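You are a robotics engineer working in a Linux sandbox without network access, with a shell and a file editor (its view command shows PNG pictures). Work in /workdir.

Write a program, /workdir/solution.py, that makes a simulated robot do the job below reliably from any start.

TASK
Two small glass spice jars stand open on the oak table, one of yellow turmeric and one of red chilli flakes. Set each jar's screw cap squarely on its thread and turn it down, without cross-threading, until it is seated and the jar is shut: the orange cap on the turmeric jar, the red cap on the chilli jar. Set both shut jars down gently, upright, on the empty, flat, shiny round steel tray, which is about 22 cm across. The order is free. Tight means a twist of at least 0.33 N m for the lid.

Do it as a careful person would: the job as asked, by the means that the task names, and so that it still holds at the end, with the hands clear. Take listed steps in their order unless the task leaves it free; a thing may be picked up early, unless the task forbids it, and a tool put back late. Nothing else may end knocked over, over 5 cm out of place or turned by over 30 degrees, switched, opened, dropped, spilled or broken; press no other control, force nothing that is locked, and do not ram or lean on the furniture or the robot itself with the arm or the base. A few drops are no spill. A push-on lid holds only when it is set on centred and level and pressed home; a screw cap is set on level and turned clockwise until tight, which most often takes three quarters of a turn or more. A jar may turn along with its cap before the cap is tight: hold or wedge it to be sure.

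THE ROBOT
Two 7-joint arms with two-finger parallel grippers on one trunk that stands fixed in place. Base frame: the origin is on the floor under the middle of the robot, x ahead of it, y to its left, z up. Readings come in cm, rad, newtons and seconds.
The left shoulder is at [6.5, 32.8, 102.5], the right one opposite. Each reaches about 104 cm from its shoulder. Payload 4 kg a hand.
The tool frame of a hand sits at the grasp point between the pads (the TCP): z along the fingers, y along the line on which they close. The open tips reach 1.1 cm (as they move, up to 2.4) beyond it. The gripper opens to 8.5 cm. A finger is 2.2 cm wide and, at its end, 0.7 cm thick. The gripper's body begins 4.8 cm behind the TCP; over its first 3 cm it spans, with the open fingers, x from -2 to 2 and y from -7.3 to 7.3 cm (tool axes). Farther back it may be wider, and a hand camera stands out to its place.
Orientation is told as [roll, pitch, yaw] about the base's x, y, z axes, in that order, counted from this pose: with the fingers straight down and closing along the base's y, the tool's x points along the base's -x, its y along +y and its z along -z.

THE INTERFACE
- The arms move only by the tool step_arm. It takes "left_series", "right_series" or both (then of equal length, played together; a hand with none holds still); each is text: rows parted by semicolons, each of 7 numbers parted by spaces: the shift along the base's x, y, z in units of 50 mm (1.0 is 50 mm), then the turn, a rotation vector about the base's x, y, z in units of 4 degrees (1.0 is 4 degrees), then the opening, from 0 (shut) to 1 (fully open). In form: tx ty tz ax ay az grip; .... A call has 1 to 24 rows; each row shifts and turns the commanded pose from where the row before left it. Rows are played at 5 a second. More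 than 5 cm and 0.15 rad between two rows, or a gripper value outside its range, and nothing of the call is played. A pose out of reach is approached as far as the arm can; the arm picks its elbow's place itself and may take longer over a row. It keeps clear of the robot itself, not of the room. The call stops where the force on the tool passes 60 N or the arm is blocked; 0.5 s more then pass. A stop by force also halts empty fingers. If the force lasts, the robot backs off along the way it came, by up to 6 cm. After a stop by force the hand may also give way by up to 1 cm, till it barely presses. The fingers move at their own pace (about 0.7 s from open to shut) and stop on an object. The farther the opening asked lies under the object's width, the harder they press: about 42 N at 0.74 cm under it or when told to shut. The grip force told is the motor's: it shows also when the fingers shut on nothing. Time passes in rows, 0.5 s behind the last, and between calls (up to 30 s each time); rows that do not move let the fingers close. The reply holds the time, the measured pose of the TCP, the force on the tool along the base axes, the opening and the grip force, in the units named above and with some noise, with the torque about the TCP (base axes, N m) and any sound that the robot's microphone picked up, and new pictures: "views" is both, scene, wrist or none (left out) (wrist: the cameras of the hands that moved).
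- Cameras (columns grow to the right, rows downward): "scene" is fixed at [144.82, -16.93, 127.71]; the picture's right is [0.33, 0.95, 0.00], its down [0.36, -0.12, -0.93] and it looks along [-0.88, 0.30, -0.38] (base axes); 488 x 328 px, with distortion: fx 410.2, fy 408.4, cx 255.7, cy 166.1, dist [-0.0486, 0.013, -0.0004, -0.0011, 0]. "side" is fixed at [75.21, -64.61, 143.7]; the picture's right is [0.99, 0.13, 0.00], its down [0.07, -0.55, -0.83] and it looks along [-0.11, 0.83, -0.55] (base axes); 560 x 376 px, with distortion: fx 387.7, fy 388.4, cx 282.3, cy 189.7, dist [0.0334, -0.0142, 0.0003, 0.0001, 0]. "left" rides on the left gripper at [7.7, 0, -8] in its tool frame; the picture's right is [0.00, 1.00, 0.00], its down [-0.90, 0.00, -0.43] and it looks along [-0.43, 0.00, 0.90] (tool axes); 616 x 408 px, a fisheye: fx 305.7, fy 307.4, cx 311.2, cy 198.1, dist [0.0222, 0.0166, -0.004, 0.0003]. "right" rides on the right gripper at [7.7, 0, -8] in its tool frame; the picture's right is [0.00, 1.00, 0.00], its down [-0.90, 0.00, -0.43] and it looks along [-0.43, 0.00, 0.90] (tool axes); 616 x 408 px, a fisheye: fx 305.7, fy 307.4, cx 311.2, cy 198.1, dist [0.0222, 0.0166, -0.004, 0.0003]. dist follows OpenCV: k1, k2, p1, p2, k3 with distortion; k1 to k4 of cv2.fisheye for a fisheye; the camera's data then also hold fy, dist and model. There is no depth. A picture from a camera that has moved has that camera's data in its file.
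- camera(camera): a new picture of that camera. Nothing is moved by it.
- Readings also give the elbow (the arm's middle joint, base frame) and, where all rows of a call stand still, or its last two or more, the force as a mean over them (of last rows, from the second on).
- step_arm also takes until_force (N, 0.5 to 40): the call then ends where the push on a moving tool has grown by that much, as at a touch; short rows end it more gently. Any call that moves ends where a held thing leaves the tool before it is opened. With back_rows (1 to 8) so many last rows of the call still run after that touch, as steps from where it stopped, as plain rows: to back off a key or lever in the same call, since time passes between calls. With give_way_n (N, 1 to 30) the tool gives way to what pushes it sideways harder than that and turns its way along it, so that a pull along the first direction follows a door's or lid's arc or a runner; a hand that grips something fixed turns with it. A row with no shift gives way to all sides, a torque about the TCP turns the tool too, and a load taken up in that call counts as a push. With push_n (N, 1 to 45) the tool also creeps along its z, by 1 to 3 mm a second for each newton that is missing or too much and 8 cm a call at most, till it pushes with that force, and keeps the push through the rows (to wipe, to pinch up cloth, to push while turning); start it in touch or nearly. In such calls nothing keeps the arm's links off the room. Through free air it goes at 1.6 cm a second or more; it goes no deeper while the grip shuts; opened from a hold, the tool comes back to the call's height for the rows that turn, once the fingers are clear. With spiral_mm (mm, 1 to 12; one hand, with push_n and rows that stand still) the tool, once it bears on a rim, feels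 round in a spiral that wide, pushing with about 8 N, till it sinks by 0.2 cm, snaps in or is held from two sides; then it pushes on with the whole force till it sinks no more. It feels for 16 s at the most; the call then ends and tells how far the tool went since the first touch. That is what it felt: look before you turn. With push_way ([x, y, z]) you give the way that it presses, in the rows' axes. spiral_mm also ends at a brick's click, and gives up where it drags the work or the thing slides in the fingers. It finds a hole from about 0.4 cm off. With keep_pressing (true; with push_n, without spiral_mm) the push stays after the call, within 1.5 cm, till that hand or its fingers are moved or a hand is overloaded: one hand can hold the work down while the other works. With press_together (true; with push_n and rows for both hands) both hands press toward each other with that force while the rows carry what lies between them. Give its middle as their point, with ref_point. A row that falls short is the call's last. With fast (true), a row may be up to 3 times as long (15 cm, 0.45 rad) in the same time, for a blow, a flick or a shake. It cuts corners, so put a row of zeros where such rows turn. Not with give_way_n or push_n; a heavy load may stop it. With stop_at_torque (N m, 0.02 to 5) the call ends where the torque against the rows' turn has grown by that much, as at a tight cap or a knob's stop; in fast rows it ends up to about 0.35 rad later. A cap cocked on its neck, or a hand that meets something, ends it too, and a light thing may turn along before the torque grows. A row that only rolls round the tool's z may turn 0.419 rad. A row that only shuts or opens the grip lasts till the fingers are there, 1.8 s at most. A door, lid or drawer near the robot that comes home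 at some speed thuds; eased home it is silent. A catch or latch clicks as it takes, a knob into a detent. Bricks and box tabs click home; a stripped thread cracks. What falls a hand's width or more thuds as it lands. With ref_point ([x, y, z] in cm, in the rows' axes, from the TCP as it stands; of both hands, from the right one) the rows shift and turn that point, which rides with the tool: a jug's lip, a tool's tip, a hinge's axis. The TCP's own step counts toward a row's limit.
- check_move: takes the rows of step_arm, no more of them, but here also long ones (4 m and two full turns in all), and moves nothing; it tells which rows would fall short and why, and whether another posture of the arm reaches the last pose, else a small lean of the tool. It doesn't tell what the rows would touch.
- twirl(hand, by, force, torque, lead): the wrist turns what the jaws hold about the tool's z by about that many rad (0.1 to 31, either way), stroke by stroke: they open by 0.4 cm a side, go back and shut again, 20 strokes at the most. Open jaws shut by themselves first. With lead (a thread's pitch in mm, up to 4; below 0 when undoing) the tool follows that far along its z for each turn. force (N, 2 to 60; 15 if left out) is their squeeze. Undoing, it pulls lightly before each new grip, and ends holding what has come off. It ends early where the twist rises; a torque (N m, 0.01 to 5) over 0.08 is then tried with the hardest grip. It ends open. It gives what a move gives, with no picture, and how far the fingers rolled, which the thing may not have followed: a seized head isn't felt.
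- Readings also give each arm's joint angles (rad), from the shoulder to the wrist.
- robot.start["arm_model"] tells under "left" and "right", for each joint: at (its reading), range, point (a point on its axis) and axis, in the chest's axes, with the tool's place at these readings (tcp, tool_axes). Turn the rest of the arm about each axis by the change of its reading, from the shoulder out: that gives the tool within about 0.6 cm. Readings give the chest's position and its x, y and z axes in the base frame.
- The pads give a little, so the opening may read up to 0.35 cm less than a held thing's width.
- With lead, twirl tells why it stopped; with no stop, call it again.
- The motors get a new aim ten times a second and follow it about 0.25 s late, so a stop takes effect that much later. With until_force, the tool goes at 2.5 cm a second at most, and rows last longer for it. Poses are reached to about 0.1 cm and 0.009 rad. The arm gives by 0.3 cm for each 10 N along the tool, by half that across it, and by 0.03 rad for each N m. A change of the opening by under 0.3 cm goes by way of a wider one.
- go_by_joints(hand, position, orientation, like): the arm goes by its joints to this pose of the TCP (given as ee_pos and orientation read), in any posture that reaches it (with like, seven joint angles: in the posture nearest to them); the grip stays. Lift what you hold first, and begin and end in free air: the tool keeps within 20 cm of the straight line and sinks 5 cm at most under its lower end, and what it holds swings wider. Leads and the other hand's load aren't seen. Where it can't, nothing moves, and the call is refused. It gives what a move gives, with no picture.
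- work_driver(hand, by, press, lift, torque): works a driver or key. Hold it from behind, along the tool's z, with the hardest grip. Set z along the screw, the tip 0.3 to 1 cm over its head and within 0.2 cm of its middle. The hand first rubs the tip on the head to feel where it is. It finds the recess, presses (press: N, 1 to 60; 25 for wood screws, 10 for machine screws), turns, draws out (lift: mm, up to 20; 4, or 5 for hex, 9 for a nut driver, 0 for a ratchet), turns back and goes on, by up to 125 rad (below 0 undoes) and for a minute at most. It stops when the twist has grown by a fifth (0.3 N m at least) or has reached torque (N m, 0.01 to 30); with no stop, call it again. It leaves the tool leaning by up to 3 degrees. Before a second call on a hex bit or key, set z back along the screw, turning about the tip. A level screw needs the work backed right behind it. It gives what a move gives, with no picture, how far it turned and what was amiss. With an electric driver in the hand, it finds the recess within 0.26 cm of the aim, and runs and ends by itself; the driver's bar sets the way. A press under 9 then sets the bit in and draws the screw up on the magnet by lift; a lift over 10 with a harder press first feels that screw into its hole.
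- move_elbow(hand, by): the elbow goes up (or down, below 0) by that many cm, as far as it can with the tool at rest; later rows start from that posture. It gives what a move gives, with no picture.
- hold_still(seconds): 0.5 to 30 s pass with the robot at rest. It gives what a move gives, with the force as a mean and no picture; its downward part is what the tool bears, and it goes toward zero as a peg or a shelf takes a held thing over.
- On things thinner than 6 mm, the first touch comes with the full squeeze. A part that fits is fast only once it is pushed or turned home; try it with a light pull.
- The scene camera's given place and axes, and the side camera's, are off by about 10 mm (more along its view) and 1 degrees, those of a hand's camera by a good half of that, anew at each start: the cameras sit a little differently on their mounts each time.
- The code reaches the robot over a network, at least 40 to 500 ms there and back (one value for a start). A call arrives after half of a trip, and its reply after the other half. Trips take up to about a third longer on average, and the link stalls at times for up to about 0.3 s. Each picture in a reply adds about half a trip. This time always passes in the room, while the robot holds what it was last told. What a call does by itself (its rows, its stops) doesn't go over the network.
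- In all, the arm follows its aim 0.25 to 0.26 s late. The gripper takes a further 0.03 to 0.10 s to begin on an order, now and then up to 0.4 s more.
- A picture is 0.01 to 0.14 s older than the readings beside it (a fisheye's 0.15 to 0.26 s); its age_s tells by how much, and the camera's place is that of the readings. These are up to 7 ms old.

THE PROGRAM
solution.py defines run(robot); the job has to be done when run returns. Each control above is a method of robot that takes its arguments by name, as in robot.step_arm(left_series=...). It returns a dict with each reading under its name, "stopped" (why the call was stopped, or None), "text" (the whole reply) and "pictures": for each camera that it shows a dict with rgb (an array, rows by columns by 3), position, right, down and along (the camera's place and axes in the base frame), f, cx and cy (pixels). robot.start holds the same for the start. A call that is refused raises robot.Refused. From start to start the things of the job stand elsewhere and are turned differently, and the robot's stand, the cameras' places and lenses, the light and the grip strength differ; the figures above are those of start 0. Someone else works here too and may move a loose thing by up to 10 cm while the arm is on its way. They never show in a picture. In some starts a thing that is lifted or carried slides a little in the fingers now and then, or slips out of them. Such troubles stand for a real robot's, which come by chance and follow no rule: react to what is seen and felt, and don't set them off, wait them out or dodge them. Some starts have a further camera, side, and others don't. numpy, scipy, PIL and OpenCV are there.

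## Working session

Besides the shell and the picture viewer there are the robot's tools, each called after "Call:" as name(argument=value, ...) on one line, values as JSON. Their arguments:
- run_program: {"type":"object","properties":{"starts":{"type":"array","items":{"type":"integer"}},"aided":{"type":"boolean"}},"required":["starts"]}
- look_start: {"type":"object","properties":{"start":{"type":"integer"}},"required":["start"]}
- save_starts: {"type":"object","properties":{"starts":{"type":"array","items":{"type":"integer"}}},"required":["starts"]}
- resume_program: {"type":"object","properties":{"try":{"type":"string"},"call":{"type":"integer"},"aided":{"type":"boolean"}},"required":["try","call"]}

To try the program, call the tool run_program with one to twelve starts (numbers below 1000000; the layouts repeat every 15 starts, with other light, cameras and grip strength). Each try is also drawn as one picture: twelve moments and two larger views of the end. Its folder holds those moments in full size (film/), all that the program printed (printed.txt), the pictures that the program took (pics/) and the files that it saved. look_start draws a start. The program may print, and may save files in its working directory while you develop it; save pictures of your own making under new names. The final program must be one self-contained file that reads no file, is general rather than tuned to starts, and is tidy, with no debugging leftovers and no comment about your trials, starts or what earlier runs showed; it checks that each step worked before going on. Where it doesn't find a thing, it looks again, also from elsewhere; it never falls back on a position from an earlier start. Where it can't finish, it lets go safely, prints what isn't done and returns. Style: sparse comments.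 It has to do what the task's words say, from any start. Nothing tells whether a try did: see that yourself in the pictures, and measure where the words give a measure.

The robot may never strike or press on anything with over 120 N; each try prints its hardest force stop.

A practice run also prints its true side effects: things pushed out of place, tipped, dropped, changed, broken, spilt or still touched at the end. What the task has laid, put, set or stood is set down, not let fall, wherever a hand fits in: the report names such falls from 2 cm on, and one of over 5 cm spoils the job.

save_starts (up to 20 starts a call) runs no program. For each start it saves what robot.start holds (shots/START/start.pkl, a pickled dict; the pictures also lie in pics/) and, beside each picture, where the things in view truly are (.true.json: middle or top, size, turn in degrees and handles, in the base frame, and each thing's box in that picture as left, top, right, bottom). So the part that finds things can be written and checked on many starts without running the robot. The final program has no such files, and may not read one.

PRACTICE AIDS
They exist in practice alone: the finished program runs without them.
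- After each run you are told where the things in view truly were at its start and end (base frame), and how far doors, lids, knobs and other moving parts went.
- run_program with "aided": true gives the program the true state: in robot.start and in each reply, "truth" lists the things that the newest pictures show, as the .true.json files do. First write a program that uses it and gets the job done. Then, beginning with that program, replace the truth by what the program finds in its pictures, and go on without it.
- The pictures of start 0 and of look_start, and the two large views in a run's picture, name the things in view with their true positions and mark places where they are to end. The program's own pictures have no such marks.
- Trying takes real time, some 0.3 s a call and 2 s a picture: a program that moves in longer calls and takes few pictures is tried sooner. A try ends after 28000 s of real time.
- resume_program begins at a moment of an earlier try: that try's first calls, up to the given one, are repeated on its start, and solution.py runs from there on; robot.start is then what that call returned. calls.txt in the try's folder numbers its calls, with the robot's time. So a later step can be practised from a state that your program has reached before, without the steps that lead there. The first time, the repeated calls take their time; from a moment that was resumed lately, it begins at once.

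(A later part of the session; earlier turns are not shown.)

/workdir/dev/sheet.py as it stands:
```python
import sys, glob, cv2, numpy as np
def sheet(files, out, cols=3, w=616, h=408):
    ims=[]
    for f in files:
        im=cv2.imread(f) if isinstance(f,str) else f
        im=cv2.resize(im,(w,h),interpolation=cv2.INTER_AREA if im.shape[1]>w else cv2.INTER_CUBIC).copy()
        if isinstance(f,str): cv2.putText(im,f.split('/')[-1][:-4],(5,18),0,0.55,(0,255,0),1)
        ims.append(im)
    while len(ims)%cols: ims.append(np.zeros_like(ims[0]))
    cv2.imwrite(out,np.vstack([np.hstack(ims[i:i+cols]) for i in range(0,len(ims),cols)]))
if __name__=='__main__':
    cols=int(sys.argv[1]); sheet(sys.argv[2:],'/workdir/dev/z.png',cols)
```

Call:
run_program(starts=[0,1,2,3,5,6,7,8,10,11,13,14], aided=true)

```text
start 0: the program ran to its end; ended at 28 s after 13 calls; force stops 0; side effects: none; picture: runs/011_start0/film.png
truly, at the start (base frame, cm): turmeric jar middle [69.3, 40.6, 90.0], turned 144.0 degrees; chilli jar middle [89.9, 18.3, 90.0], turned 117.0 degrees; masala box lid middle [79.1, -9.8, 85.6], turned 91.0 degrees; lid middle [68.0, 6.0, 85.9], turned -90.0 degrees; lid middle [68.0, 20.0, 85.9], turned -90.0 degrees
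truly, at the end (base frame, cm): turmeric jar middle [69.3, 40.6, 90.0], turned 144.0 degrees; chilli jar middle [89.9, 18.3, 90.0], turned 117.0 degrees; masala box lid middle [79.1, -9.8, 85.6], turned 91.0 degrees; lid middle [68.0, 20.0, 85.9], turned -90.0 degrees; lid middle [68.0, 6.0, 85.9], turned -90.0 degrees; wooden tikki presser middle [93.0, -33.5, 90.8], turned -90.0 degrees; red chilli powder cup middle [94.0, 48.3, 86.8], turned -90.0 degrees; salt cup middle [90.6, 55.2, 86.8], turned -90.0 degrees; long dried red chilli middle [98.9, -11.5, 85.5], turned -90.0 degrees
ik [-0.047 -0.07  -0.006  1.751 -0.041  0.729  0.061] True
joints right t 7.7 p [55.0, -34.04, 118.05] o [-0.005, 0.731, 3.138] q [0.044, -0.072, 0.082, 1.749, -0.035, 0.733, 0.056] F [0.2, 0.1, 0.0] T [0.01, -0.03, 0.01] w 8.49 0.1
ik [-0.06  -0.07  -0.018  1.751 -0.043  0.729  0.063] True
joints left t 16.2 p [55.0, 34.03, 118.03] o [0.002, 0.733, -3.138] q [0.009, -0.072, 0.047, 1.752, -0.035, 0.728, 0.054] F [0.6, 0.1, -0.3] T [0.02, -0.03, 0.02] w 8.53 0.0
 left t 19.2 p [57.98, 17.0, 114.94] o [-0.005, 0.731, 2.787] q [0.166, 0.075, -0.108, 1.705, -0.073, 0.635, 0.124] F [-0.6, -0.3, -0.1] T [0.0, 0.01, -0.03] w 8.53 0.0
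 right t 19.2 p [58.02, -16.91, 114.94] o [0.002, 0.735, -2.792] q [0.197, 0.073, -0.077, 1.707, -0.077, 0.628, 0.122] F [-0.1, -0.4, 0.0] T [-0.03, -0.02, -0.01] w 8.49 0.1
 left t 22.4 p [60.07, 21.97, 108.01] o [-0.003, 0.352, 2.009] q [-0.162, 0.471, -0.319, 1.22, -0.161, 1.285, 1.052] F [1.5, -0.9, 0.8] T [-0.02, 0.01, 0.0] w 8.53 0.1
 right t 22.4 p [59.9, -22.02, 107.99] o [0.002, 0.347, -2.005] q [-0.173, 0.471, -0.342, 1.222, -0.145, 1.288, 1.045] F [-0.1, -1.3, -0.5] T [0.01, 0.01, 0.03] w 8.49 0.2
 left t 27.4 p [62.85, 27.97, 107.97] o [0.007, 0.262, -2.273] q [0.337, 0.531, 0.248, 1.077, 0.093, 1.4, -1.011] F [0.3, 0.5, -0.2] T [0.02, 0.01, -0.02] w 8.53 0.1
 right t 27.4 p [62.97, -28.01, 108.01] o [0.002, 0.265, 2.265] q [0.332, 0.539, 0.232, 1.061, 0.108, 1.414, -1.025] F [-0.2, 0.0, 0.0] T [-0.02, 0.03, 0.01] w 8.49 0.1

start 1: the program ran to its end; ended at 28 s after 13 calls; force stops 0; side effects: none; picture: runs/011_start1/film.png
truly, at the start (base frame, cm): turmeric jar middle [72.6, 30.6, 90.0], turned -121.0 degrees; chilli jar middle [94.2, 1.0, 90.0], turned 27.0 degrees; masala box lid middle [71.9, -17.6, 85.6], turned -117.0 degrees
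truly, at the end (base frame, cm): turmeric jar middle [72.6, 30.6, 90.0], turned -121.0 degrees; chilli jar middle [94.2, 1.0, 90.0], turned 27.0 degrees; masala box lid middle [71.9, -17.6, 85.6], turned -117.0 degrees; lid middle [68.0, 15.0, 85.9], turned -90.0 degrees; lid middle [68.0, 1.0, 85.9], turned -90.0 degrees; wooden tikki presser middle [93.0, -38.5, 90.8], turned -90.0 degrees; red chilli powder cup middle [94.0, 43.3, 86.8], turned -90.0 degrees; salt cup middle [90.7, 50.2, 86.8], turned -90.0 degrees; long dried red chilli middle [98.9, -16.5, 85.5], turned -90.0 degrees
ik [-0.049 -0.069 -0.008  1.751 -0.042  0.728  0.061] True
joints right t 7.7 p [55.03, -33.99, 118.0] o [0.003, 0.735, -3.142] q [-0.028, -0.07, 0.009, 1.752, -0.033, 0.726, 0.052] F [0.0, 0.7, 0.0] T [0.0, 0.01, -0.01] w 8.5 0.0
ik [-0.047 -0.07  -0.007  1.75  -0.041  0.728  0.06 ] True
joints left t 15.2 p [54.97, 33.99, 118.01] o [0.003, 0.733, -3.138] q [0.012, -0.072, 0.049, 1.752, -0.035, 0.73, 0.052] F [-0.2, -0.6, 0.0] T [-0.03, 0.0, -0.02] w 8.53 0.2
 left t 18.2 p [58.04, 17.07, 115.12] o [0.002, 0.735, 2.795] q [0.164, 0.073, -0.105, 1.7, -0.084, 0.637, 0.131] F [0.5, 0.1, 0.6] T [-0.01, 0.02, 0.05] w 8.53 0.1
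 right t 18.2 p [57.97, -17.12, 114.87] o [0.002, 0.735, -2.791] q [0.131, 0.073, -0.141, 1.71, -0.073, 0.627, 0.124] F [0.8, -0.2, 0.2] T [0.02, -0.01, 0.01] w 8.5 0.1
 left t 21.6 p [60.06, 21.95, 107.84] o [0.0, 0.347, 2.007] q [-0.147, 0.471, -0.298, 1.22, -0.168, 1.29, 1.059] F [-0.8, 0.1, -0.3] T [-0.02, -0.02, 0.02] w 8.53 0.1
 right t 21.6 p [60.05, -21.83, 108.23] o [-0.007, 0.349, -2.012] q [-0.152, 0.475, -0.309, 1.204, -0.166, 1.306, 1.049] F [-0.3, -0.1, -0.9] T [-0.01, -0.03, -0.02] w 8.5 0.0
 left t 26.7 p [62.94, 27.91, 107.97] o [-0.005, 0.264, -2.278] q [0.351, 0.543, 0.267, 1.059, 0.087, 1.415, -1.002] F [0.2, 0.3, -0.7] T [0.01, -0.02, 0.02] w 8.53 0.0
 right t 26.7 p [62.87, -28.15, 107.98] o [0.009, 0.26, 2.276] q [0.34, 0.541, 0.257, 1.059, 0.093, 1.421, -1.002] F [-0.3, 0.2, -0.1] T [-0.01, -0.01, 0.0] w 8.5 0.2

start 2: the program ran to its end; ended at 24 s after 13 calls; force stops 0; side effects: none; picture: runs/011_start2/film.png
truly, at the start (base frame, cm): turmeric jar middle [78.9, 47.2, 90.0], turned 127.0 degrees; chilli jar middle [87.5, 1.2, 90.0], turned 13.0 degrees; masala box lid middle [66.5, -11.0, 85.6], turned 90.0 degrees
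truly, at the end (base frame, cm): turmeric jar middle [78.9, 47.2, 90.0], turned 127.0 degrees; chilli jar middle [87.5, 1.2, 90.0], turned 13.0 degrees; masala box lid middle [66.5, -11.0, 85.6], turned 90.0 degrees; lid middle [68.0, 25.0, 85.9], turned -90.0 degrees; lid middle [68.0, 11.0, 85.9], turned -90.0 degrees; wooden tikki presser middle [93.0, -28.5, 90.8], turned -90.0 degrees
ik [-0.049 -0.07  -0.008  1.75  -0.042  0.729  0.061] True
joints right t 7.7 p [54.95, -34.01, 118.02] o [0.0, 0.737, 3.138] q [-0.01, -0.073, 0.026, 1.754, -0.031, 0.724, 0.049] F [0.1, -0.1, 0.7] T [0.02, 0.0, -0.03] w 8.51 0.1
ik [-0.05  -0.07  -0.01   1.751 -0.042  0.729  0.061] True
joints left t 14.8 p [55.0, 33.96, 117.97] o [0.005, 0.733, -3.136] q [-0.166, -0.066, -0.115, 1.747, -0.065, 0.73, 0.079] F [-0.9, 0.2, 0.2] T [0.02, -0.02, 0.01] w 8.51 0.1
 left t 17.1 p [58.11, 16.88, 115.09] o [-0.007, 0.735, 2.791] q [0.016, 0.082, -0.279, 1.696, -0.026, 0.632, 0.079] F [0.1, -0.1, -0.3] T [-0.02, 0.06, -0.01] w 8.51 0.1
 right t 17.1 p [58.15, -16.92, 115.03] o [-0.002, 0.731, -2.796] q [0.15, 0.079, -0.126, 1.696, -0.073, 0.639, 0.119] F [0.0, -0.7, -0.1] T [0.01, -0.01, 0.0] w 8.51 0.1
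 left t 19.6 p [59.9, 22.15, 107.98] o [0.005, 0.352, 2.005] q [-0.168, 0.473, -0.319, 1.22, -0.166, 1.293, 1.063] F [0.1, -0.3, 0.6] T [-0.01, 0.0, -0.01] w 8.51 0.1
 right t 19.6 p [59.91, -22.24, 108.0] o [-0.007, 0.347, -2.006] q [-0.157, 0.473, -0.304, 1.213, -0.169, 1.302, 1.065] F [0.1, -0.2, 0.5] T [-0.01, 0.02, 0.01] w 8.51 0.0
 left t 23.9 p [62.91, 28.05, 107.97] o [-0.003, 0.26, -2.272] q [0.339, 0.541, 0.251, 1.061, 0.093, 1.415, -1.009] F [0.0, 0.5, -0.3] T [-0.02, 0.01, -0.01] w 8.51 0.0
 right t 23.9 p [62.86, -27.86, 107.97] o [0.007, 0.264, 2.273] q [0.351, 0.543, 0.264, 1.059, 0.093, 1.419, -1.011] F [0.0, 0.1, 0.2] T [-0.01, -0.02, -0.01] w 8.51 0.1

start 3: the program ran to its end; ended at 33 s after 13 calls; force stops 0; side effects: none; picture: runs/011_start3/film.png
truly, at the start (base frame, cm): turmeric jar middle [79.6, 25.7, 90.0], turned 112.0 degrees; chilli jar middle [81.3, 2.9, 90.0], turned 70.0 degrees; masala box lid middle [62.2, -15.4, 85.6], turned 171.0 degrees; lid middle [63.0, 6.0, 85.9], turned -90.0 degrees; lid middle [63.0, 20.0, 85.9], turned -90.0 degrees
truly, at the end (base frame, cm): turmeric jar middle [79.6, 25.7, 90.0], turned 112.0 degrees; chilli jar middle [81.3, 2.9, 90.0], turned 70.0 degrees; masala box lid middle [62.2, -15.4, 85.6], turned 171.0 degrees; lid middle [63.0, 20.0, 85.9], turned -90.0 degrees; lid middle [63.0, 6.0, 85.9], turned -90.0 degrees; wooden tikki presser middle [88.0, -33.5, 90.8], turned -90.0 degrees; red chilli powder cup middle [89.0, 48.3, 86.8], turned -90.0 degrees; long dried red chilli middle [93.9, -11.5, 85.5], turned -90.0 degrees; salt cup middle [85.7, 55.2, 86.8], turned -90.0 degrees; boiled stubby yellow arbi middle [99.6, 21.2, 86.6]; boiled plump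 grey arbi middle [99.7, 18.3, 86.7]; round wooden board middle [93.0, -51.0, 86.0], turned -70.0 degrees; round steel masala box middle [91.1, 54.3, 86.7], turned -90.0 degrees; coriander powder cup middle [95.7, 49.5, 86.8], turned -90.0 degrees; boiled round knobbed arbi middle [102.5, 19.2, 88.4]
ik [-0.047 -0.07  -0.006  1.751 -0.041  0.728  0.061] True
joints right t 8.0 p [55.01, -34.05, 118.0] o [-0.001, 0.731, 3.14] q [-0.037, -0.068, 0.003, 1.749, -0.04, 0.733, 0.059] F [0.9, -0.5, -0.5] T [0.0, -0.02, -0.01] w 8.52 0.1
ik [-0.047 -0.07  -0.007  1.751 -0.041  0.729  0.06 ] True
joints left t 16.4 p [54.97, 34.01, 118.01] o [-0.001, 0.733, 3.136] q [-0.159, -0.066, -0.106, 1.745, -0.065, 0.731, 0.087] F [-0.5, 0.7, -0.1] T [0.01, 0.04, -0.01] w 8.51 0.1
 left t 20.5 p [57.97, 16.96, 114.99] o [-0.002, 0.731, 2.792] q [0.017, 0.082, -0.272, 1.698, -0.037, 0.635, 0.089] F [-0.1, -0.1, -0.5] T [-0.02, -0.01, 0.0] w 8.51 0.0
 right t 20.5 p [58.0, -16.85, 114.9] o [-0.003, 0.733, -2.791] q [0.122, 0.077, -0.155, 1.705, -0.075, 0.63, 0.124] F [-0.2, -0.2, 0.0] T [0.0, 0.01, 0.02] w 8.52 0.2
 left t 24.8 p [60.02, 22.22, 107.95] o [0.002, 0.354, 2.01] q [-0.168, 0.471, -0.318, 1.223, -0.168, 1.286, 1.059] F [-0.1, -0.2, 0.0] T [-0.02, 0.01, 0.03] w 8.51 0.1
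 right t 24.8 p [60.03, -22.13, 108.06] o [0.005, 0.352, -2.011] q [-0.155, 0.466, -0.304, 1.223, -0.169, 1.285, 1.059] F [-0.5, -0.5, 0.6] T [0.0, 0.0, -0.03] w 8.52 0.0
 left t 30.9 p [63.13, 27.84, 107.86] o [-0.002, 0.256, -2.271] q [0.337, 0.548, 0.253, 1.051, 0.086, 1.419, -1.009] F [0.0, 0.8, -0.3] T [0.0, -0.02, 0.0] w 8.51 0.1
 right t 30.9 p [63.03, -28.04, 108.08] o [-0.002, 0.262, 2.273] q [0.342, 0.539, 0.262, 1.061, 0.086, 1.41, -1.004] F [0.3, 0.3, 0.2] T [0.0, 0.0, 0.0] w 8.52 0.0

start 5: the program ran to its end; ended at 25 s after 13 calls; force stops 0; side effects: none; picture: runs/011_start5/film.png
truly, at the start (base frame, cm): turmeric jar middle [75.7, 42.3, 90.0], turned 2.0 degrees; chilli jar middle [74.0, 11.2, 90.0], turned -102.0 degrees; masala box lid middle [69.8, -7.5, 85.6], turned 111.0 degrees
truly, at the end (base frame, cm): turmeric jar middle [75.7, 42.3, 90.0], turned 2.0 degrees; chilli jar middle [74.0, 11.2, 90.0], turned -102.0 degrees; masala box lid middle [69.8, -7.5, 85.6], turned 111.0 degrees; lid middle [68.0, 25.0, 85.9], turned -90.0 degrees; lid middle [68.0, 11.0, 85.9], turned -90.0 degrees; wooden tikki presser middle [93.0, -28.5, 90.8], turned -90.0 degrees; round wooden board middle [98.0, -46.0, 86.0], turned -70.0 degrees
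ik [-0.049 -0.07  -0.008  1.751 -0.042  0.728  0.061] True
joints right t 7.7 p [54.99, -33.98, 117.93] o [-0.004, 0.733, -3.14] q [-0.017, -0.072, 0.024, 1.754, -0.045, 0.728, 0.068] F [-0.5, -0.4, 0.5] T [0.03, -0.06, -0.01] w 8.5 0.1
ik [-0.051 -0.07  -0.01   1.751 -0.042  0.728  0.061] True
joints left t 14.7 p [54.98, 33.97, 118.03] o [-0.003, 0.733, 3.138] q [-0.141, -0.068, -0.094, 1.749, -0.052, 0.728, 0.072] F [-0.2, -0.1, -0.6] T [-0.04, 0.04, 0.0] w 8.54 0.1
 left t 17.3 p [58.03, 17.02, 114.9] o [0.003, 0.731, 2.796] q [0.031, 0.082, -0.251, 1.7, -0.049, 0.632, 0.099] F [0.1, 0.0, 0.6] T [0.01, -0.02, -0.01] w 8.54 0.0
 right t 17.3 p [58.1, -16.94, 115.08] o [0.007, 0.735, -2.794] q [0.145, 0.077, -0.138, 1.7, -0.051, 0.634, 0.096] F [0.3, -0.4, -0.6] T [0.01, -0.01, 0.02] w 8.5 0.0
 left t 20.1 p [59.96, 22.04, 108.06] o [-0.002, 0.353, 2.009] q [-0.171, 0.469, -0.33, 1.223, -0.157, 1.285, 1.051] F [-0.8, -0.1, 0.4] T [0.02, 0.05, 0.02] w 8.54 0.1
 right t 20.1 p [59.87, -22.07, 107.93] o [0.0, 0.347, -2.005] q [-0.162, 0.469, -0.319, 1.223, -0.159, 1.286, 1.054] F [-0.3, -0.6, -1.0] T [-0.03, 0.02, 0.02] w 8.5 0.2
 left t 24.6 p [63.03, 27.91, 108.0] o [0.003, 0.26, -2.269] q [0.333, 0.539, 0.241, 1.061, 0.096, 1.41, -1.016] F [0.3, 0.6, 0.8] T [-0.03, -0.01, 0.03] w 8.54 0.1
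 right t 24.6 p [63.15, -27.92, 107.96] o [-0.003, 0.265, 2.267] q [0.34, 0.541, 0.253, 1.061, 0.093, 1.408, -1.016] F [0.5, -0.2, 0.1] T [0.04, 0.0, 0.02] w 8.5 0.0

start 6: the program ran to its end; ended at 28 s after 13 calls; force stops 0; side effects: none; picture: runs/011_start6/film.png
truly, at the start (base frame, cm): turmeric jar middle [58.8, 31.6, 90.0], turned 1.0 degrees; chilli jar middle [74.5, 15.2, 90.0], turned 14.0 degrees; masala box lid middle [63.7, -12.8, 85.6], turned -54.0 degrees; lid middle [63.0, 25.0, 85.9], turned -90.0 degrees; lid middle [63.0, 11.0, 85.9], turned -90.0 degrees
truly, at the end (base frame, cm): turmeric jar middle [58.8, 31.6, 90.0], turned 1.0 degrees; chilli jar middle [74.5, 15.2, 90.0], turned 14.0 degrees; masala box lid middle [63.7, -12.8, 85.6], turned -54.0 degrees; lid middle [63.0, 25.0, 85.9], turned -90.0 degrees; lid middle [63.0, 11.0, 85.9], turned -90.0 degrees; wooden tikki presser middle [88.0, -28.5, 90.8], turned -90.0 degrees; round wooden board middle [93.0, -46.0, 86.0], turned -70.0 degrees; red chilli powder cup middle [89.0, 53.3, 86.8], turned -90.0 degrees; boiled stubby yellow arbi middle [99.6, 26.2, 86.6]; boiled plump grey arbi middle [99.7, 23.3, 86.7]; long dried red chilli middle [93.9, -6.5, 85.5], turned -90.0 degrees; boiled round knobbed arbi middle [102.5, 24.2, 88.4]; salt cup middle [85.7, 60.2, 86.8], turned -90.0 degrees
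ik [-0.048 -0.069 -0.008  1.75  -0.041  0.728  0.06 ] True
joints right t 7.8 p [54.98, -34.01, 117.95] o [-0.002, 0.733, -3.14] q [-0.052, -0.07, -0.01, 1.754, -0.047, 0.726, 0.068] F [0.2, -0.5, -0.1] T [0.02, 0.02, 0.03] w 8.55 0.1
ik [-0.05  -0.069 -0.008  1.75  -0.042  0.729  0.062] True
joints left t 16.1 p [54.96, 33.99, 118.02] o [0.0, 0.735, 3.14] q [-0.106, -0.07, -0.059, 1.751, -0.054, 0.726, 0.073] F [-0.3, 0.7, -0.2] T [0.02, 0.07, 0.01] w 8.51 0.1
 left t 19.1 p [58.04, 17.03, 114.99] o [-0.004, 0.735, 2.794] q [0.065, 0.079, -0.218, 1.703, -0.047, 0.628, 0.096] F [0.4, -0.5, 0.3] T [0.02, -0.02, 0.0] w 8.51 0.0
 right t 19.1 p [58.05, -17.08, 115.0] o [-0.002, 0.735, -2.794] q [0.108, 0.077, -0.166, 1.703, -0.07, 0.632, 0.119] F [-0.4, -0.4, 0.0] T [0.02, -0.03, -0.01] w 8.55 0.1
 left t 22.2 p [60.01, 22.06, 107.99] o [0.005, 0.345, 2.009] q [-0.147, 0.475, -0.295, 1.21, -0.171, 1.302, 1.059] F [0.3, -0.3, 0.0] T [-0.02, -0.02, 0.01] w 8.51 0.1
 right t 22.2 p [59.94, -21.93, 107.86] o [0.004, 0.347, -2.007] q [-0.155, 0.469, -0.314, 1.225, -0.159, 1.285, 1.052] F [0.5, -0.3, 0.4] T [-0.01, 0.01, -0.04] w 8.55 0.0
 left t 27.2 p [63.01, 27.9, 108.01] o [-0.002, 0.26, -2.276] q [0.347, 0.543, 0.269, 1.058, 0.08, 1.415, -0.998] F [-0.1, -0.3, -0.2] T [0.0, 0.0, 0.0] w 8.51 0.2
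 right t 27.2 p [63.04, -28.02, 108.08] o [-0.005, 0.26, 2.27] q [0.337, 0.538, 0.251, 1.061, 0.087, 1.41, -1.005] F [-0.2, 0.1, -0.2] T [0.03, 0.0, 0.03] w 8.55 0.0

start 7: the program ran to its end; ended at 27 s after 13 calls; force stops 0; side effects: none; picture: runs/011_start7/film.png
truly, at the start (base frame, cm): turmeric jar middle [62.0, 23.9, 90.0], turned 30.0 degrees; chilli jar middle [77.9, 23.4, 90.0], turned -58.0 degrees; masala box lid middle [66.3, -31.3, 85.6], turned 77.0 degrees; lid middle [68.0, 1.0, 85.9], turned -90.0 degrees; lid middle [68.0, 15.0, 85.9], turned -90.0 degrees
truly, at the end (base frame, cm): turmeric jar middle [62.0, 23.9, 90.0], turned 30.0 degrees; chilli jar middle [77.9, 23.4, 90.0], turned -58.0 degrees; masala box lid middle [66.3, -31.3, 85.6], turned 77.0 degrees; lid middle [68.0, 15.0, 85.9], turned -90.0 degrees; lid middle [68.0, 1.0, 85.9], turned -90.0 degrees; wooden tikki presser middle [93.0, -38.5, 90.8], turned -90.0 degrees; red chilli powder cup middle [94.0, 43.3, 86.8], turned -90.0 degrees; salt cup middle [90.7, 50.2, 86.8], turned -90.0 degrees; long dried red chilli middle [98.9, -16.5, 85.5], turned -90.0 degrees
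ik [-0.047 -0.07  -0.006  1.75  -0.041  0.729  0.061] True
joints right t 7.8 p [54.98, -33.99, 117.96] o [0.003, 0.731, -3.136] q [-0.033, -0.07, 0.005, 1.751, -0.038, 0.73, 0.061] F [0.2, -0.4, -0.9] T [-0.02, 0.0, -0.02] w 8.5 0.0
ik [-0.05  -0.07  -0.01   1.75  -0.042  0.729  0.061] True
joints left t 15.2 p [54.98, 34.02, 117.98] o [0.002, 0.736, -3.14] q [-0.169, -0.07, -0.117, 1.752, -0.066, 0.723, 0.082] F [0.5, -0.3, -0.3] T [0.02, 0.0, 0.0] w 8.54 0.2
 left t 18.1 p [57.98, 16.8, 115.05] o [-0.003, 0.724, 2.795] q [0.019, 0.086, -0.281, 1.688, -0.017, 0.648, 0.066] F [-0.4, -0.1, 0.1] T [0.01, -0.02, 0.01] w 8.54 0.1
 right t 18.1 p [58.05, -16.97, 114.86] o [-0.01, 0.729, -2.805] q [0.126, 0.079, -0.15, 1.702, -0.07, 0.635, 0.108] F [-0.8, 0.2, -0.4] T [-0.01, 0.0, 0.02] w 8.5 0.0
 left t 21.2 p [60.0, 22.13, 108.16] o [0.002, 0.358, 2.005] q [-0.236, 0.487, -0.44, 1.215, -0.103, 1.286, 1.018] F [0.1, -0.3, -0.1] T [0.0, 0.03, 0.04] w 8.54 0.1
 right t 21.2 p [59.77, -22.06, 108.03] o [0.005, 0.353, -2.002] q [-0.173, 0.464, -0.332, 1.232, -0.157, 1.279, 1.058] F [1.0, -0.6, 0.0] T [0.05, 0.0, 0.01] w 8.5 0.0
 left t 26.1 p [63.06, 28.06, 107.78] o [0.004, 0.256, -2.271] q [0.284, 0.539, 0.155, 1.063, 0.14, 1.41, -1.038] F [1.0, 0.9, 0.5] T [-0.03, 0.02, 0.0] w 8.54 0.1
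 right t 26.1 p [63.2, -28.04, 108.1] o [-0.003, 0.26, 2.274] q [0.328, 0.543, 0.239, 1.052, 0.094, 1.415, -1.007] F [0.1, 0.1, -0.4] T [-0.01, -0.01, 0.01] w 8.5 0.1

start 8: the program ran to its end; ended at 28 s after 13 calls; force stops 0; side effects: none; picture: runs/011_start8/film.png
truly, at the start (base frame, cm): turmeric jar middle [63.8, 27.9, 90.0], turned 99.0 degrees; chilli jar middle [66.8, 4.1, 90.0], turned 18.0 degrees; masala box lid middle [78.9, -16.6, 85.6], turned 88.0 degrees; lid middle [73.0, 25.0, 85.9], turned -90.0 degrees; lid middle [73.0, 11.0, 85.9], turned -90.0 degrees
truly, at the end (base frame, cm): turmeric jar middle [63.8, 27.9, 90.0], turned 99.0 degrees; chilli jar middle [66.8, 4.1, 90.0], turned 18.0 degrees; masala box lid middle [78.9, -16.6, 85.6], turned 88.0 degrees; lid middle [73.0, 25.0, 85.9], turned -90.0 degrees; lid middle [73.0, 11.0, 85.9], turned -90.0 degrees; wooden tikki presser middle [98.0, -28.5, 90.8], turned -90.0 degrees
ik [-0.047 -0.07  -0.006  1.751 -0.042  0.728  0.061] True
joints right t 7.7 p [54.96, -34.01, 118.03] o [-0.003, 0.735, -3.142] q [-0.002, -0.073, 0.04, 1.754, -0.045, 0.728, 0.066] F [0.3, -0.1, 1.0] T [-0.03, -0.03, -0.01] w 8.5 0.0
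ik [-0.049 -0.07  -0.008  1.751 -0.041  0.728  0.06 ] True
joints left t 15.7 p [54.98, 33.99, 118.05] o [0.0, 0.736, 3.14] q [-0.084, -0.072, -0.038, 1.752, -0.051, 0.724, 0.072] F [-0.2, -0.4, -0.7] T [-0.02, 0.01, 0.01] w 8.49 0.1
 left t 18.7 p [57.87, 16.84, 114.92] o [-0.005, 0.73, 2.794] q [0.093, 0.079, -0.197, 1.702, -0.035, 0.635, 0.08] F [0.5, -0.2, -0.6] T [0.01, 0.0, -0.01] w 8.49 0.0
 right t 18.7 p [58.09, -16.97, 114.95] o [0.0, 0.731, -2.794] q [0.154, 0.079, -0.12, 1.7, -0.072, 0.637, 0.12] F [0.3, 0.3, -0.1] T [-0.01, 0.02, 0.0] w 8.5 0.3
 left t 21.9 p [60.02, 22.14, 108.02] o [0.002, 0.351, 2.004] q [-0.182, 0.478, -0.349, 1.213, -0.147, 1.293, 1.049] F [0.4, 0.4, -0.8] T [0.0, 0.01, 0.0] w 8.49 0.1
 right t 21.9 p [59.91, -21.95, 108.08] o [0.007, 0.351, -2.009] q [-0.18, 0.468, -0.353, 1.227, -0.14, 1.278, 1.037] F [0.3, 0.0, 0.5] T [0.01, -0.02, -0.03] w 8.5 0.1
 left t 26.8 p [63.21, 28.09, 107.99] o [0.004, 0.26, -2.262] q [0.323, 0.543, 0.23, 1.054, 0.101, 1.415, -1.023] F [0.1, -0.6, 0.5] T [-0.01, 0.01, 0.01] w 8.49 0.0
 right t 26.8 p [63.0, -28.14, 107.84] o [-0.007, 0.26, 2.271] q [0.318, 0.534, 0.22, 1.072, 0.105, 1.401, -1.018] F [0.3, 0.1, -0.5] T [0.0, -0.01, 0.01] w 8.5 0.1

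start 10: the program ran to its end; ended at 26 s after 13 calls; force stops 0; side effects: none; picture: runs/011_start10/film.png
truly, at the start (base frame, cm): turmeric jar middle [93.2, 2.2, 90.0], turned -101.0 degrees; chilli jar middle [86.8, -18.0, 90.0], turned -77.0 degrees; masala box lid middle [67.1, -16.7, 85.6], turned -78.0 degrees; lid middle [68.0, 6.0, 85.9], turned -90.0 degrees; lid middle [68.0, 20.0, 85.9], turned -90.0 degrees
truly, at the end (base frame, cm): turmeric jar middle [93.2, 2.2, 90.0], turned -101.0 degrees; chilli jar middle [86.8, -18.0, 90.0], turned -77.0 degrees; masala box lid middle [67.1, -16.7, 85.6], turned -78.0 degrees; lid middle [68.0, 20.0, 85.9], turned -90.0 degrees; lid middle [68.0, 6.0, 85.9], turned -90.0 degrees; wooden tikki presser middle [93.0, -33.5, 90.8], turned -90.0 degrees; red chilli powder cup middle [94.0, 48.3, 86.8], turned -90.0 degrees; salt cup middle [90.7, 55.2, 86.8], turned -90.0 degrees; long dried red chilli middle [98.9, -11.5, 85.5], turned -90.0 degrees
ik [-0.046 -0.07  -0.006  1.75  -0.041  0.729  0.06 ] True
joints right t 8.0 p [55.0, -33.97, 117.97] o [0.005, 0.731, -3.136] q [-0.105, -0.068, -0.061, 1.749, -0.047, 0.731, 0.068] F [1.0, 0.1, 0.8] T [-0.01, 0.04, 0.02] w 8.53 0.0
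ik [-0.046 -0.07  -0.006  1.751 -0.041  0.729  0.061] True
joints left t 15.8 p [55.03, 34.01, 118.0] o [-0.002, 0.733, 3.138] q [-0.113, -0.068, -0.068, 1.749, -0.052, 0.728, 0.073] F [0.6, 0.4, -0.5] T [-0.01, -0.03, 0.05] w 8.51 0.1
 left t 18.5 p [57.95, 16.87, 115.1] o [-0.002, 0.733, 2.791] q [0.058, 0.079, -0.229, 1.698, -0.047, 0.637, 0.098] F [-0.1, -0.2, 0.5] T [-0.02, 0.03, -0.03] w 8.51 0.1
 right t 18.5 p [58.07, -16.97, 114.91] o [-0.003, 0.736, -2.794] q [0.059, 0.08, -0.22, 1.705, -0.063, 0.627, 0.112] F [-0.6, -0.6, -0.1] T [0.01, 0.03, 0.04] w 8.53 0.1
 left t 21.1 p [59.93, 22.04, 107.76] o [0.002, 0.354, 2.016] q [-0.157, 0.468, -0.305, 1.232, -0.173, 1.278, 1.056] F [0.2, -0.5, -0.3] T [-0.05, -0.01, 0.0] w 8.51 0.0
 right t 21.1 p [60.04, -22.04, 108.09] o [0.0, 0.347, -2.01] q [-0.147, 0.471, -0.293, 1.213, -0.169, 1.297, 1.058] F [0.4, -0.6, 0.2] T [0.0, -0.01, -0.03] w 8.53 0.1
 left t 25.6 p [63.02, 28.13, 108.11] o [0.002, 0.258, -2.276] q [0.339, 0.539, 0.262, 1.059, 0.082, 1.414, -0.997] F [0.7, 0.3, -0.5] T [0.0, 0.02, 0.06] w 8.51 0.1
 right t 25.6 p [62.84, -27.95, 107.84] o [-0.002, 0.26, 2.269] q [0.349, 0.536, 0.269, 1.073, 0.082, 1.405, -1.007] F [-0.4, -0.4, -0.2] T [-0.01, 0.02, 0.01] w 8.53 0.1

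start 11: the program ran to its end; ended at 25 s after 13 calls; force stops 0; side effects: none; picture: runs/011_start11/film.png
truly, at the start (base frame, cm): turmeric jar middle [79.1, 26.4, 90.0], turned -134.0 degrees; chilli jar middle [67.3, 24.1, 90.0], turned 41.0 degrees; masala box lid middle [74.8, -18.9, 85.6], turned -108.0 degrees; lid middle [63.0, 15.0, 85.9], turned -90.0 degrees; lid middle [63.0, 1.0, 85.9], turned -90.0 degrees
truly, at the end (base frame, cm): turmeric jar middle [79.1, 26.4, 90.0], turned -134.0 degrees; chilli jar middle [67.3, 24.1, 90.0], turned 41.0 degrees; masala box lid middle [74.8, -18.9, 85.6], turned -108.0 degrees; lid middle [63.0, 15.0, 85.9], turned -90.0 degrees; wooden tikki presser middle [88.0, -38.5, 90.8], turned -90.0 degrees; lid middle [63.0, 1.0, 85.9], turned -90.0 degrees; red chilli powder cup middle [89.0, 43.3, 86.8], turned -90.0 degrees; salt cup middle [85.7, 50.2, 86.8], turned -90.0 degrees; long dried red chilli middle [93.9, -16.5, 85.5], turned -90.0 degrees; round steel masala box middle [91.1, 49.3, 86.7], turned -90.0 degrees; coriander powder cup middle [95.7, 44.5, 86.8], turned -90.0 degrees; boiled stubby yellow arbi middle [99.6, 16.2, 86.6]; turmeric cup middle [89.8, 56.1, 86.8], turned -90.0 degrees; boiled plump grey arbi middle [99.7, 13.3, 86.7]
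ik [-0.046 -0.07  -0.006  1.751 -0.041  0.729  0.06 ] True
joints right t 7.8 p [55.01, -34.0, 117.99] o [0.0, 0.732, -3.14] q [-0.148, -0.066, -0.098, 1.747, -0.059, 0.73, 0.079] F [0.6, -0.3, -1.0] T [-0.01, -0.01, -0.01] w 8.53 0.1
ik [-0.051 -0.07  -0.009  1.751 -0.043  0.729  0.062] True
joints left t 16.0 p [54.98, 34.04, 118.0] o [-0.004, 0.73, 3.135] q [-0.108, -0.066, -0.061, 1.745, -0.052, 0.735, 0.075] F [-0.7, -0.1, 0.2] T [-0.01, 0.02, -0.02] w 8.51 0.0
 left t 18.3 p [57.78, 16.94, 115.02] o [0.0, 0.731, 2.794] q [0.065, 0.075, -0.222, 1.703, -0.047, 0.635, 0.094] F [0.1, 0.1, -0.4] T [0.02, -0.02, 0.01] w 8.51 0.0
 right t 18.3 p [57.88, -17.02, 114.9] o [0.004, 0.737, -2.791] q [0.028, 0.077, -0.257, 1.709, -0.044, 0.623, 0.098] F [-0.1, 0.6, 0.6] T [-0.01, -0.01, 0.03] w 8.53 0.0
 left t 20.9 p [60.21, 22.05, 108.02] o [-0.002, 0.356, 2.007] q [-0.15, 0.469, -0.293, 1.218, -0.18, 1.286, 1.068] F [0.6, 0.0, 0.5] T [-0.02, -0.01, 0.03] w 8.51 0.0
 right t 20.9 p [60.13, -22.01, 108.03] o [-0.005, 0.349, -2.014] q [-0.169, 0.48, -0.332, 1.208, -0.152, 1.297, 1.042] F [-0.7, 0.1, -0.6] T [0.02, -0.02, -0.02] w 8.53 0.0
 left t 25.2 p [62.92, 27.89, 107.99] o [0.009, 0.258, -2.266] q [0.349, 0.536, 0.274, 1.07, 0.073, 1.405, -1.005] F [0.8, -0.6, -0.1] T [-0.02, 0.01, 0.01] w 8.51 0.0
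 right t 25.2 p [62.94, -27.94, 108.05] o [0.0, 0.255, 2.276] q [0.328, 0.539, 0.236, 1.056, 0.094, 1.419, -1.005] F [-0.4, 0.2, -1.1] T [-0.02, -0.02, -0.04] w 8.53 0.1

start 13: the program ran to its end; ended at 24 s after 13 calls; force stops 0; side effects: none; picture: runs/011_start13/film.png
truly, at the start (base frame, cm): turmeric jar middle [87.0, 27.4, 90.0], turned 138.0 degrees; chilli jar middle [87.7, 7.6, 90.0], turned -60.0 degrees; masala box lid middle [77.4, -10.4, 85.6], turned -97.0 degrees
truly, at the end (base frame, cm): turmeric jar middle [87.0, 27.4, 90.0], turned 138.0 degrees; chilli jar middle [87.7, 7.6, 90.0], turned -60.0 degrees; masala box lid middle [77.4, -10.4, 85.6], turned -97.0 degrees; lid middle [73.0, 20.0, 85.9], turned -90.0 degrees; lid middle [73.0, 6.0, 85.9], turned -90.0 degrees; wooden tikki presser middle [98.0, -33.5, 90.8], turned -90.0 degrees
ik [-0.049 -0.07  -0.007  1.751 -0.042  0.728  0.061] True
joints right t 7.8 p [55.02, -34.03, 118.01] o [0.005, 0.731, -3.134] q [0.01, -0.07, 0.047, 1.751, -0.033, 0.731, 0.059] F [0.0, -0.3, 0.0] T [0.0, -0.03, -0.02] w 8.52 0.0
ik [-0.062 -0.07  -0.02   1.751 -0.044  0.728  0.063] True
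joints left t 15.0 p [55.0, 34.01, 117.92] o [-0.005, 0.731, 3.136] q [0.033, -0.072, 0.065, 1.752, -0.024, 0.73, 0.049] F [0.2, 0.2, 0.6] T [0.02, -0.02, -0.02] w 8.52 0.0
 left t 17.3 p [57.9, 16.99, 114.96] o [0.011, 0.737, 2.803] q [0.182, 0.07, -0.086, 1.712, -0.091, 0.628, 0.129] F [-0.2, 0.2, -0.3] T [-0.01, 0.01, -0.04] w 8.52 0.1
 right t 17.3 p [57.79, -17.08, 114.92] o [-0.009, 0.737, -2.806] q [0.162, 0.068, -0.11, 1.716, -0.079, 0.625, 0.115] F [-0.2, 0.4, 0.2] T [-0.01, 0.01, -0.02] w 8.52 0.0
 left t 19.9 p [59.97, 22.06, 108.22] o [-0.005, 0.351, 2.004] q [-0.155, 0.466, -0.307, 1.22, -0.166, 1.29, 1.059] F [0.0, 1.3, 0.7] T [0.03, -0.03, 0.01] w 8.52 0.1
 right t 19.9 p [60.18, -21.84, 108.09] o [-0.002, 0.347, -2.005] q [-0.169, 0.483, -0.346, 1.201, -0.14, 1.299, 1.038] F [0.1, 0.7, -0.5] T [0.02, 0.01, 0.03] w 8.52 0.0
 left t 24.2 p [63.16, 27.93, 107.99] o [0.002, 0.257, -2.267] q [0.34, 0.546, 0.26, 1.049, 0.082, 1.421, -1.007] F [0.4, 0.3, 0.6] T [-0.01, -0.01, 0.01] w 8.52 0.1
 right t 24.2 p [63.07, -28.08, 107.93] o [0.002, 0.26, 2.272] q [0.326, 0.543, 0.23, 1.056, 0.103, 1.415, -1.014] F [0.3, 0.3, 0.6] T [0.04, 0.0, 0.0] w 8.52 0.0

start 14: the program ran to its end; ended at 29 s after 13 calls; force stops 0; side effects: none; picture: runs/011_start14/film.png
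truly, at the start (base frame, cm): turmeric jar middle [86.7, 14.2, 90.0], turned 170.0 degrees; chilli jar middle [80.0, 22.9, 90.0], turned 27.0 degrees; masala box lid middle [69.9, -32.2, 85.6], turned -4.0 degrees; lid middle [68.0, 1.0, 85.9], turned -90.0 degrees
truly, at the end (base frame, cm): turmeric jar middle [86.7, 14.2, 90.0], turned 170.0 degrees; chilli jar middle [80.0, 22.9, 90.0], turned 27.0 degrees; masala box lid middle [69.9, -32.2, 85.6], turned -4.0 degrees; lid middle [68.0, 15.0, 85.9], turned -90.0 degrees; lid middle [68.0, 1.0, 85.9], turned -90.0 degrees; wooden tikki presser middle [93.0, -38.5, 90.8], turned -90.0 degrees; red chilli powder cup middle [94.0, 43.3, 86.8], turned -90.0 degrees; salt cup middle [90.7, 50.2, 86.8], turned -90.0 degrees; long dried red chilli middle [98.9, -16.5, 85.5], turned -90.0 degrees
ik [-0.049 -0.07  -0.008  1.751 -0.042  0.729  0.062] True
joints right t 7.9 p [55.01, -34.01, 117.99] o [0.0, 0.731, 3.14] q [-0.045, -0.068, -0.005, 1.749, -0.038, 0.731, 0.056] F [0.0, 0.4, 0.4] T [0.02, -0.03, 0.02] w 8.51 0.1
ik [-0.047 -0.07  -0.007  1.751 -0.041  0.728  0.06 ] True
joints left t 16.2 p [54.99, 34.04, 118.0] o [0.0, 0.738, -3.14] q [0.054, -0.075, 0.086, 1.759, -0.021, 0.719, 0.042] F [0.2, 0.5, 0.2] T [0.02, 0.0, 0.02] w 8.53 0.1
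 left t 19.5 p [57.94, 16.95, 114.98] o [0.002, 0.728, 2.792] q [0.204, 0.075, -0.065, 1.702, -0.087, 0.641, 0.133] F [-0.1, -0.3, 0.5] T [-0.01, 0.02, 0.0] w 8.53 0.1
 right t 19.5 p [58.12, -16.99, 114.91] o [0.005, 0.731, -2.791] q [0.12, 0.08, -0.159, 1.7, -0.058, 0.632, 0.108] F [0.0, 0.0, 0.6] T [0.01, -0.01, 0.0] w 8.51 0.1
 left t 23.1 p [59.99, 21.93, 107.99] o [0.004, 0.353, 2.007] q [-0.155, 0.473, -0.309, 1.218, -0.169, 1.292, 1.058] F [0.5, 0.9, -0.3] T [-0.02, 0.02, 0.04] w 8.53 0.1
 right t 23.1 p [59.95, -22.11, 108.09] o [-0.005, 0.353, -2.007] q [-0.157, 0.471, -0.304, 1.215, -0.173, 1.299, 1.065] F [-0.2, -0.1, 0.4] T [0.02, -0.01, 0.0] w 8.51 0.1
 left t 28.4 p [63.01, 27.98, 108.07] o [-0.005, 0.262, -2.271] q [0.344, 0.546, 0.26, 1.051, 0.089, 1.422, -1.007] F [0.6, 0.1, 1.5] T [-0.03, 0.01, 0.01] w 8.53 0.0
 right t 28.4 p [62.96, -27.93, 107.92] o [0.0, 0.262, 2.271] q [0.346, 0.539, 0.262, 1.065, 0.087, 1.41, -1.009] F [0.4, -0.4, 0.0] T [0.04, -0.02, -0.01] w 8.51 0.0
```

```bash
cd /workdir; python3 dev/sheet.py 4 $(for s in 2 6 11; do ls runs/011_start$s/pics/*left.png | grep -v 000_; done) $(for s in 7; do ls runs/011_start$s/pics/*right.png | grep -v 000_; done); python3 -c "
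import cv2; im=cv2.imread('dev/z.png'); cv2.imwrite('dev/z.png',cv2.resize(im,None,fx=0.8,fy=0.8,interpolation=cv2.INTER_AREA))"
```

```text
(no output)
```

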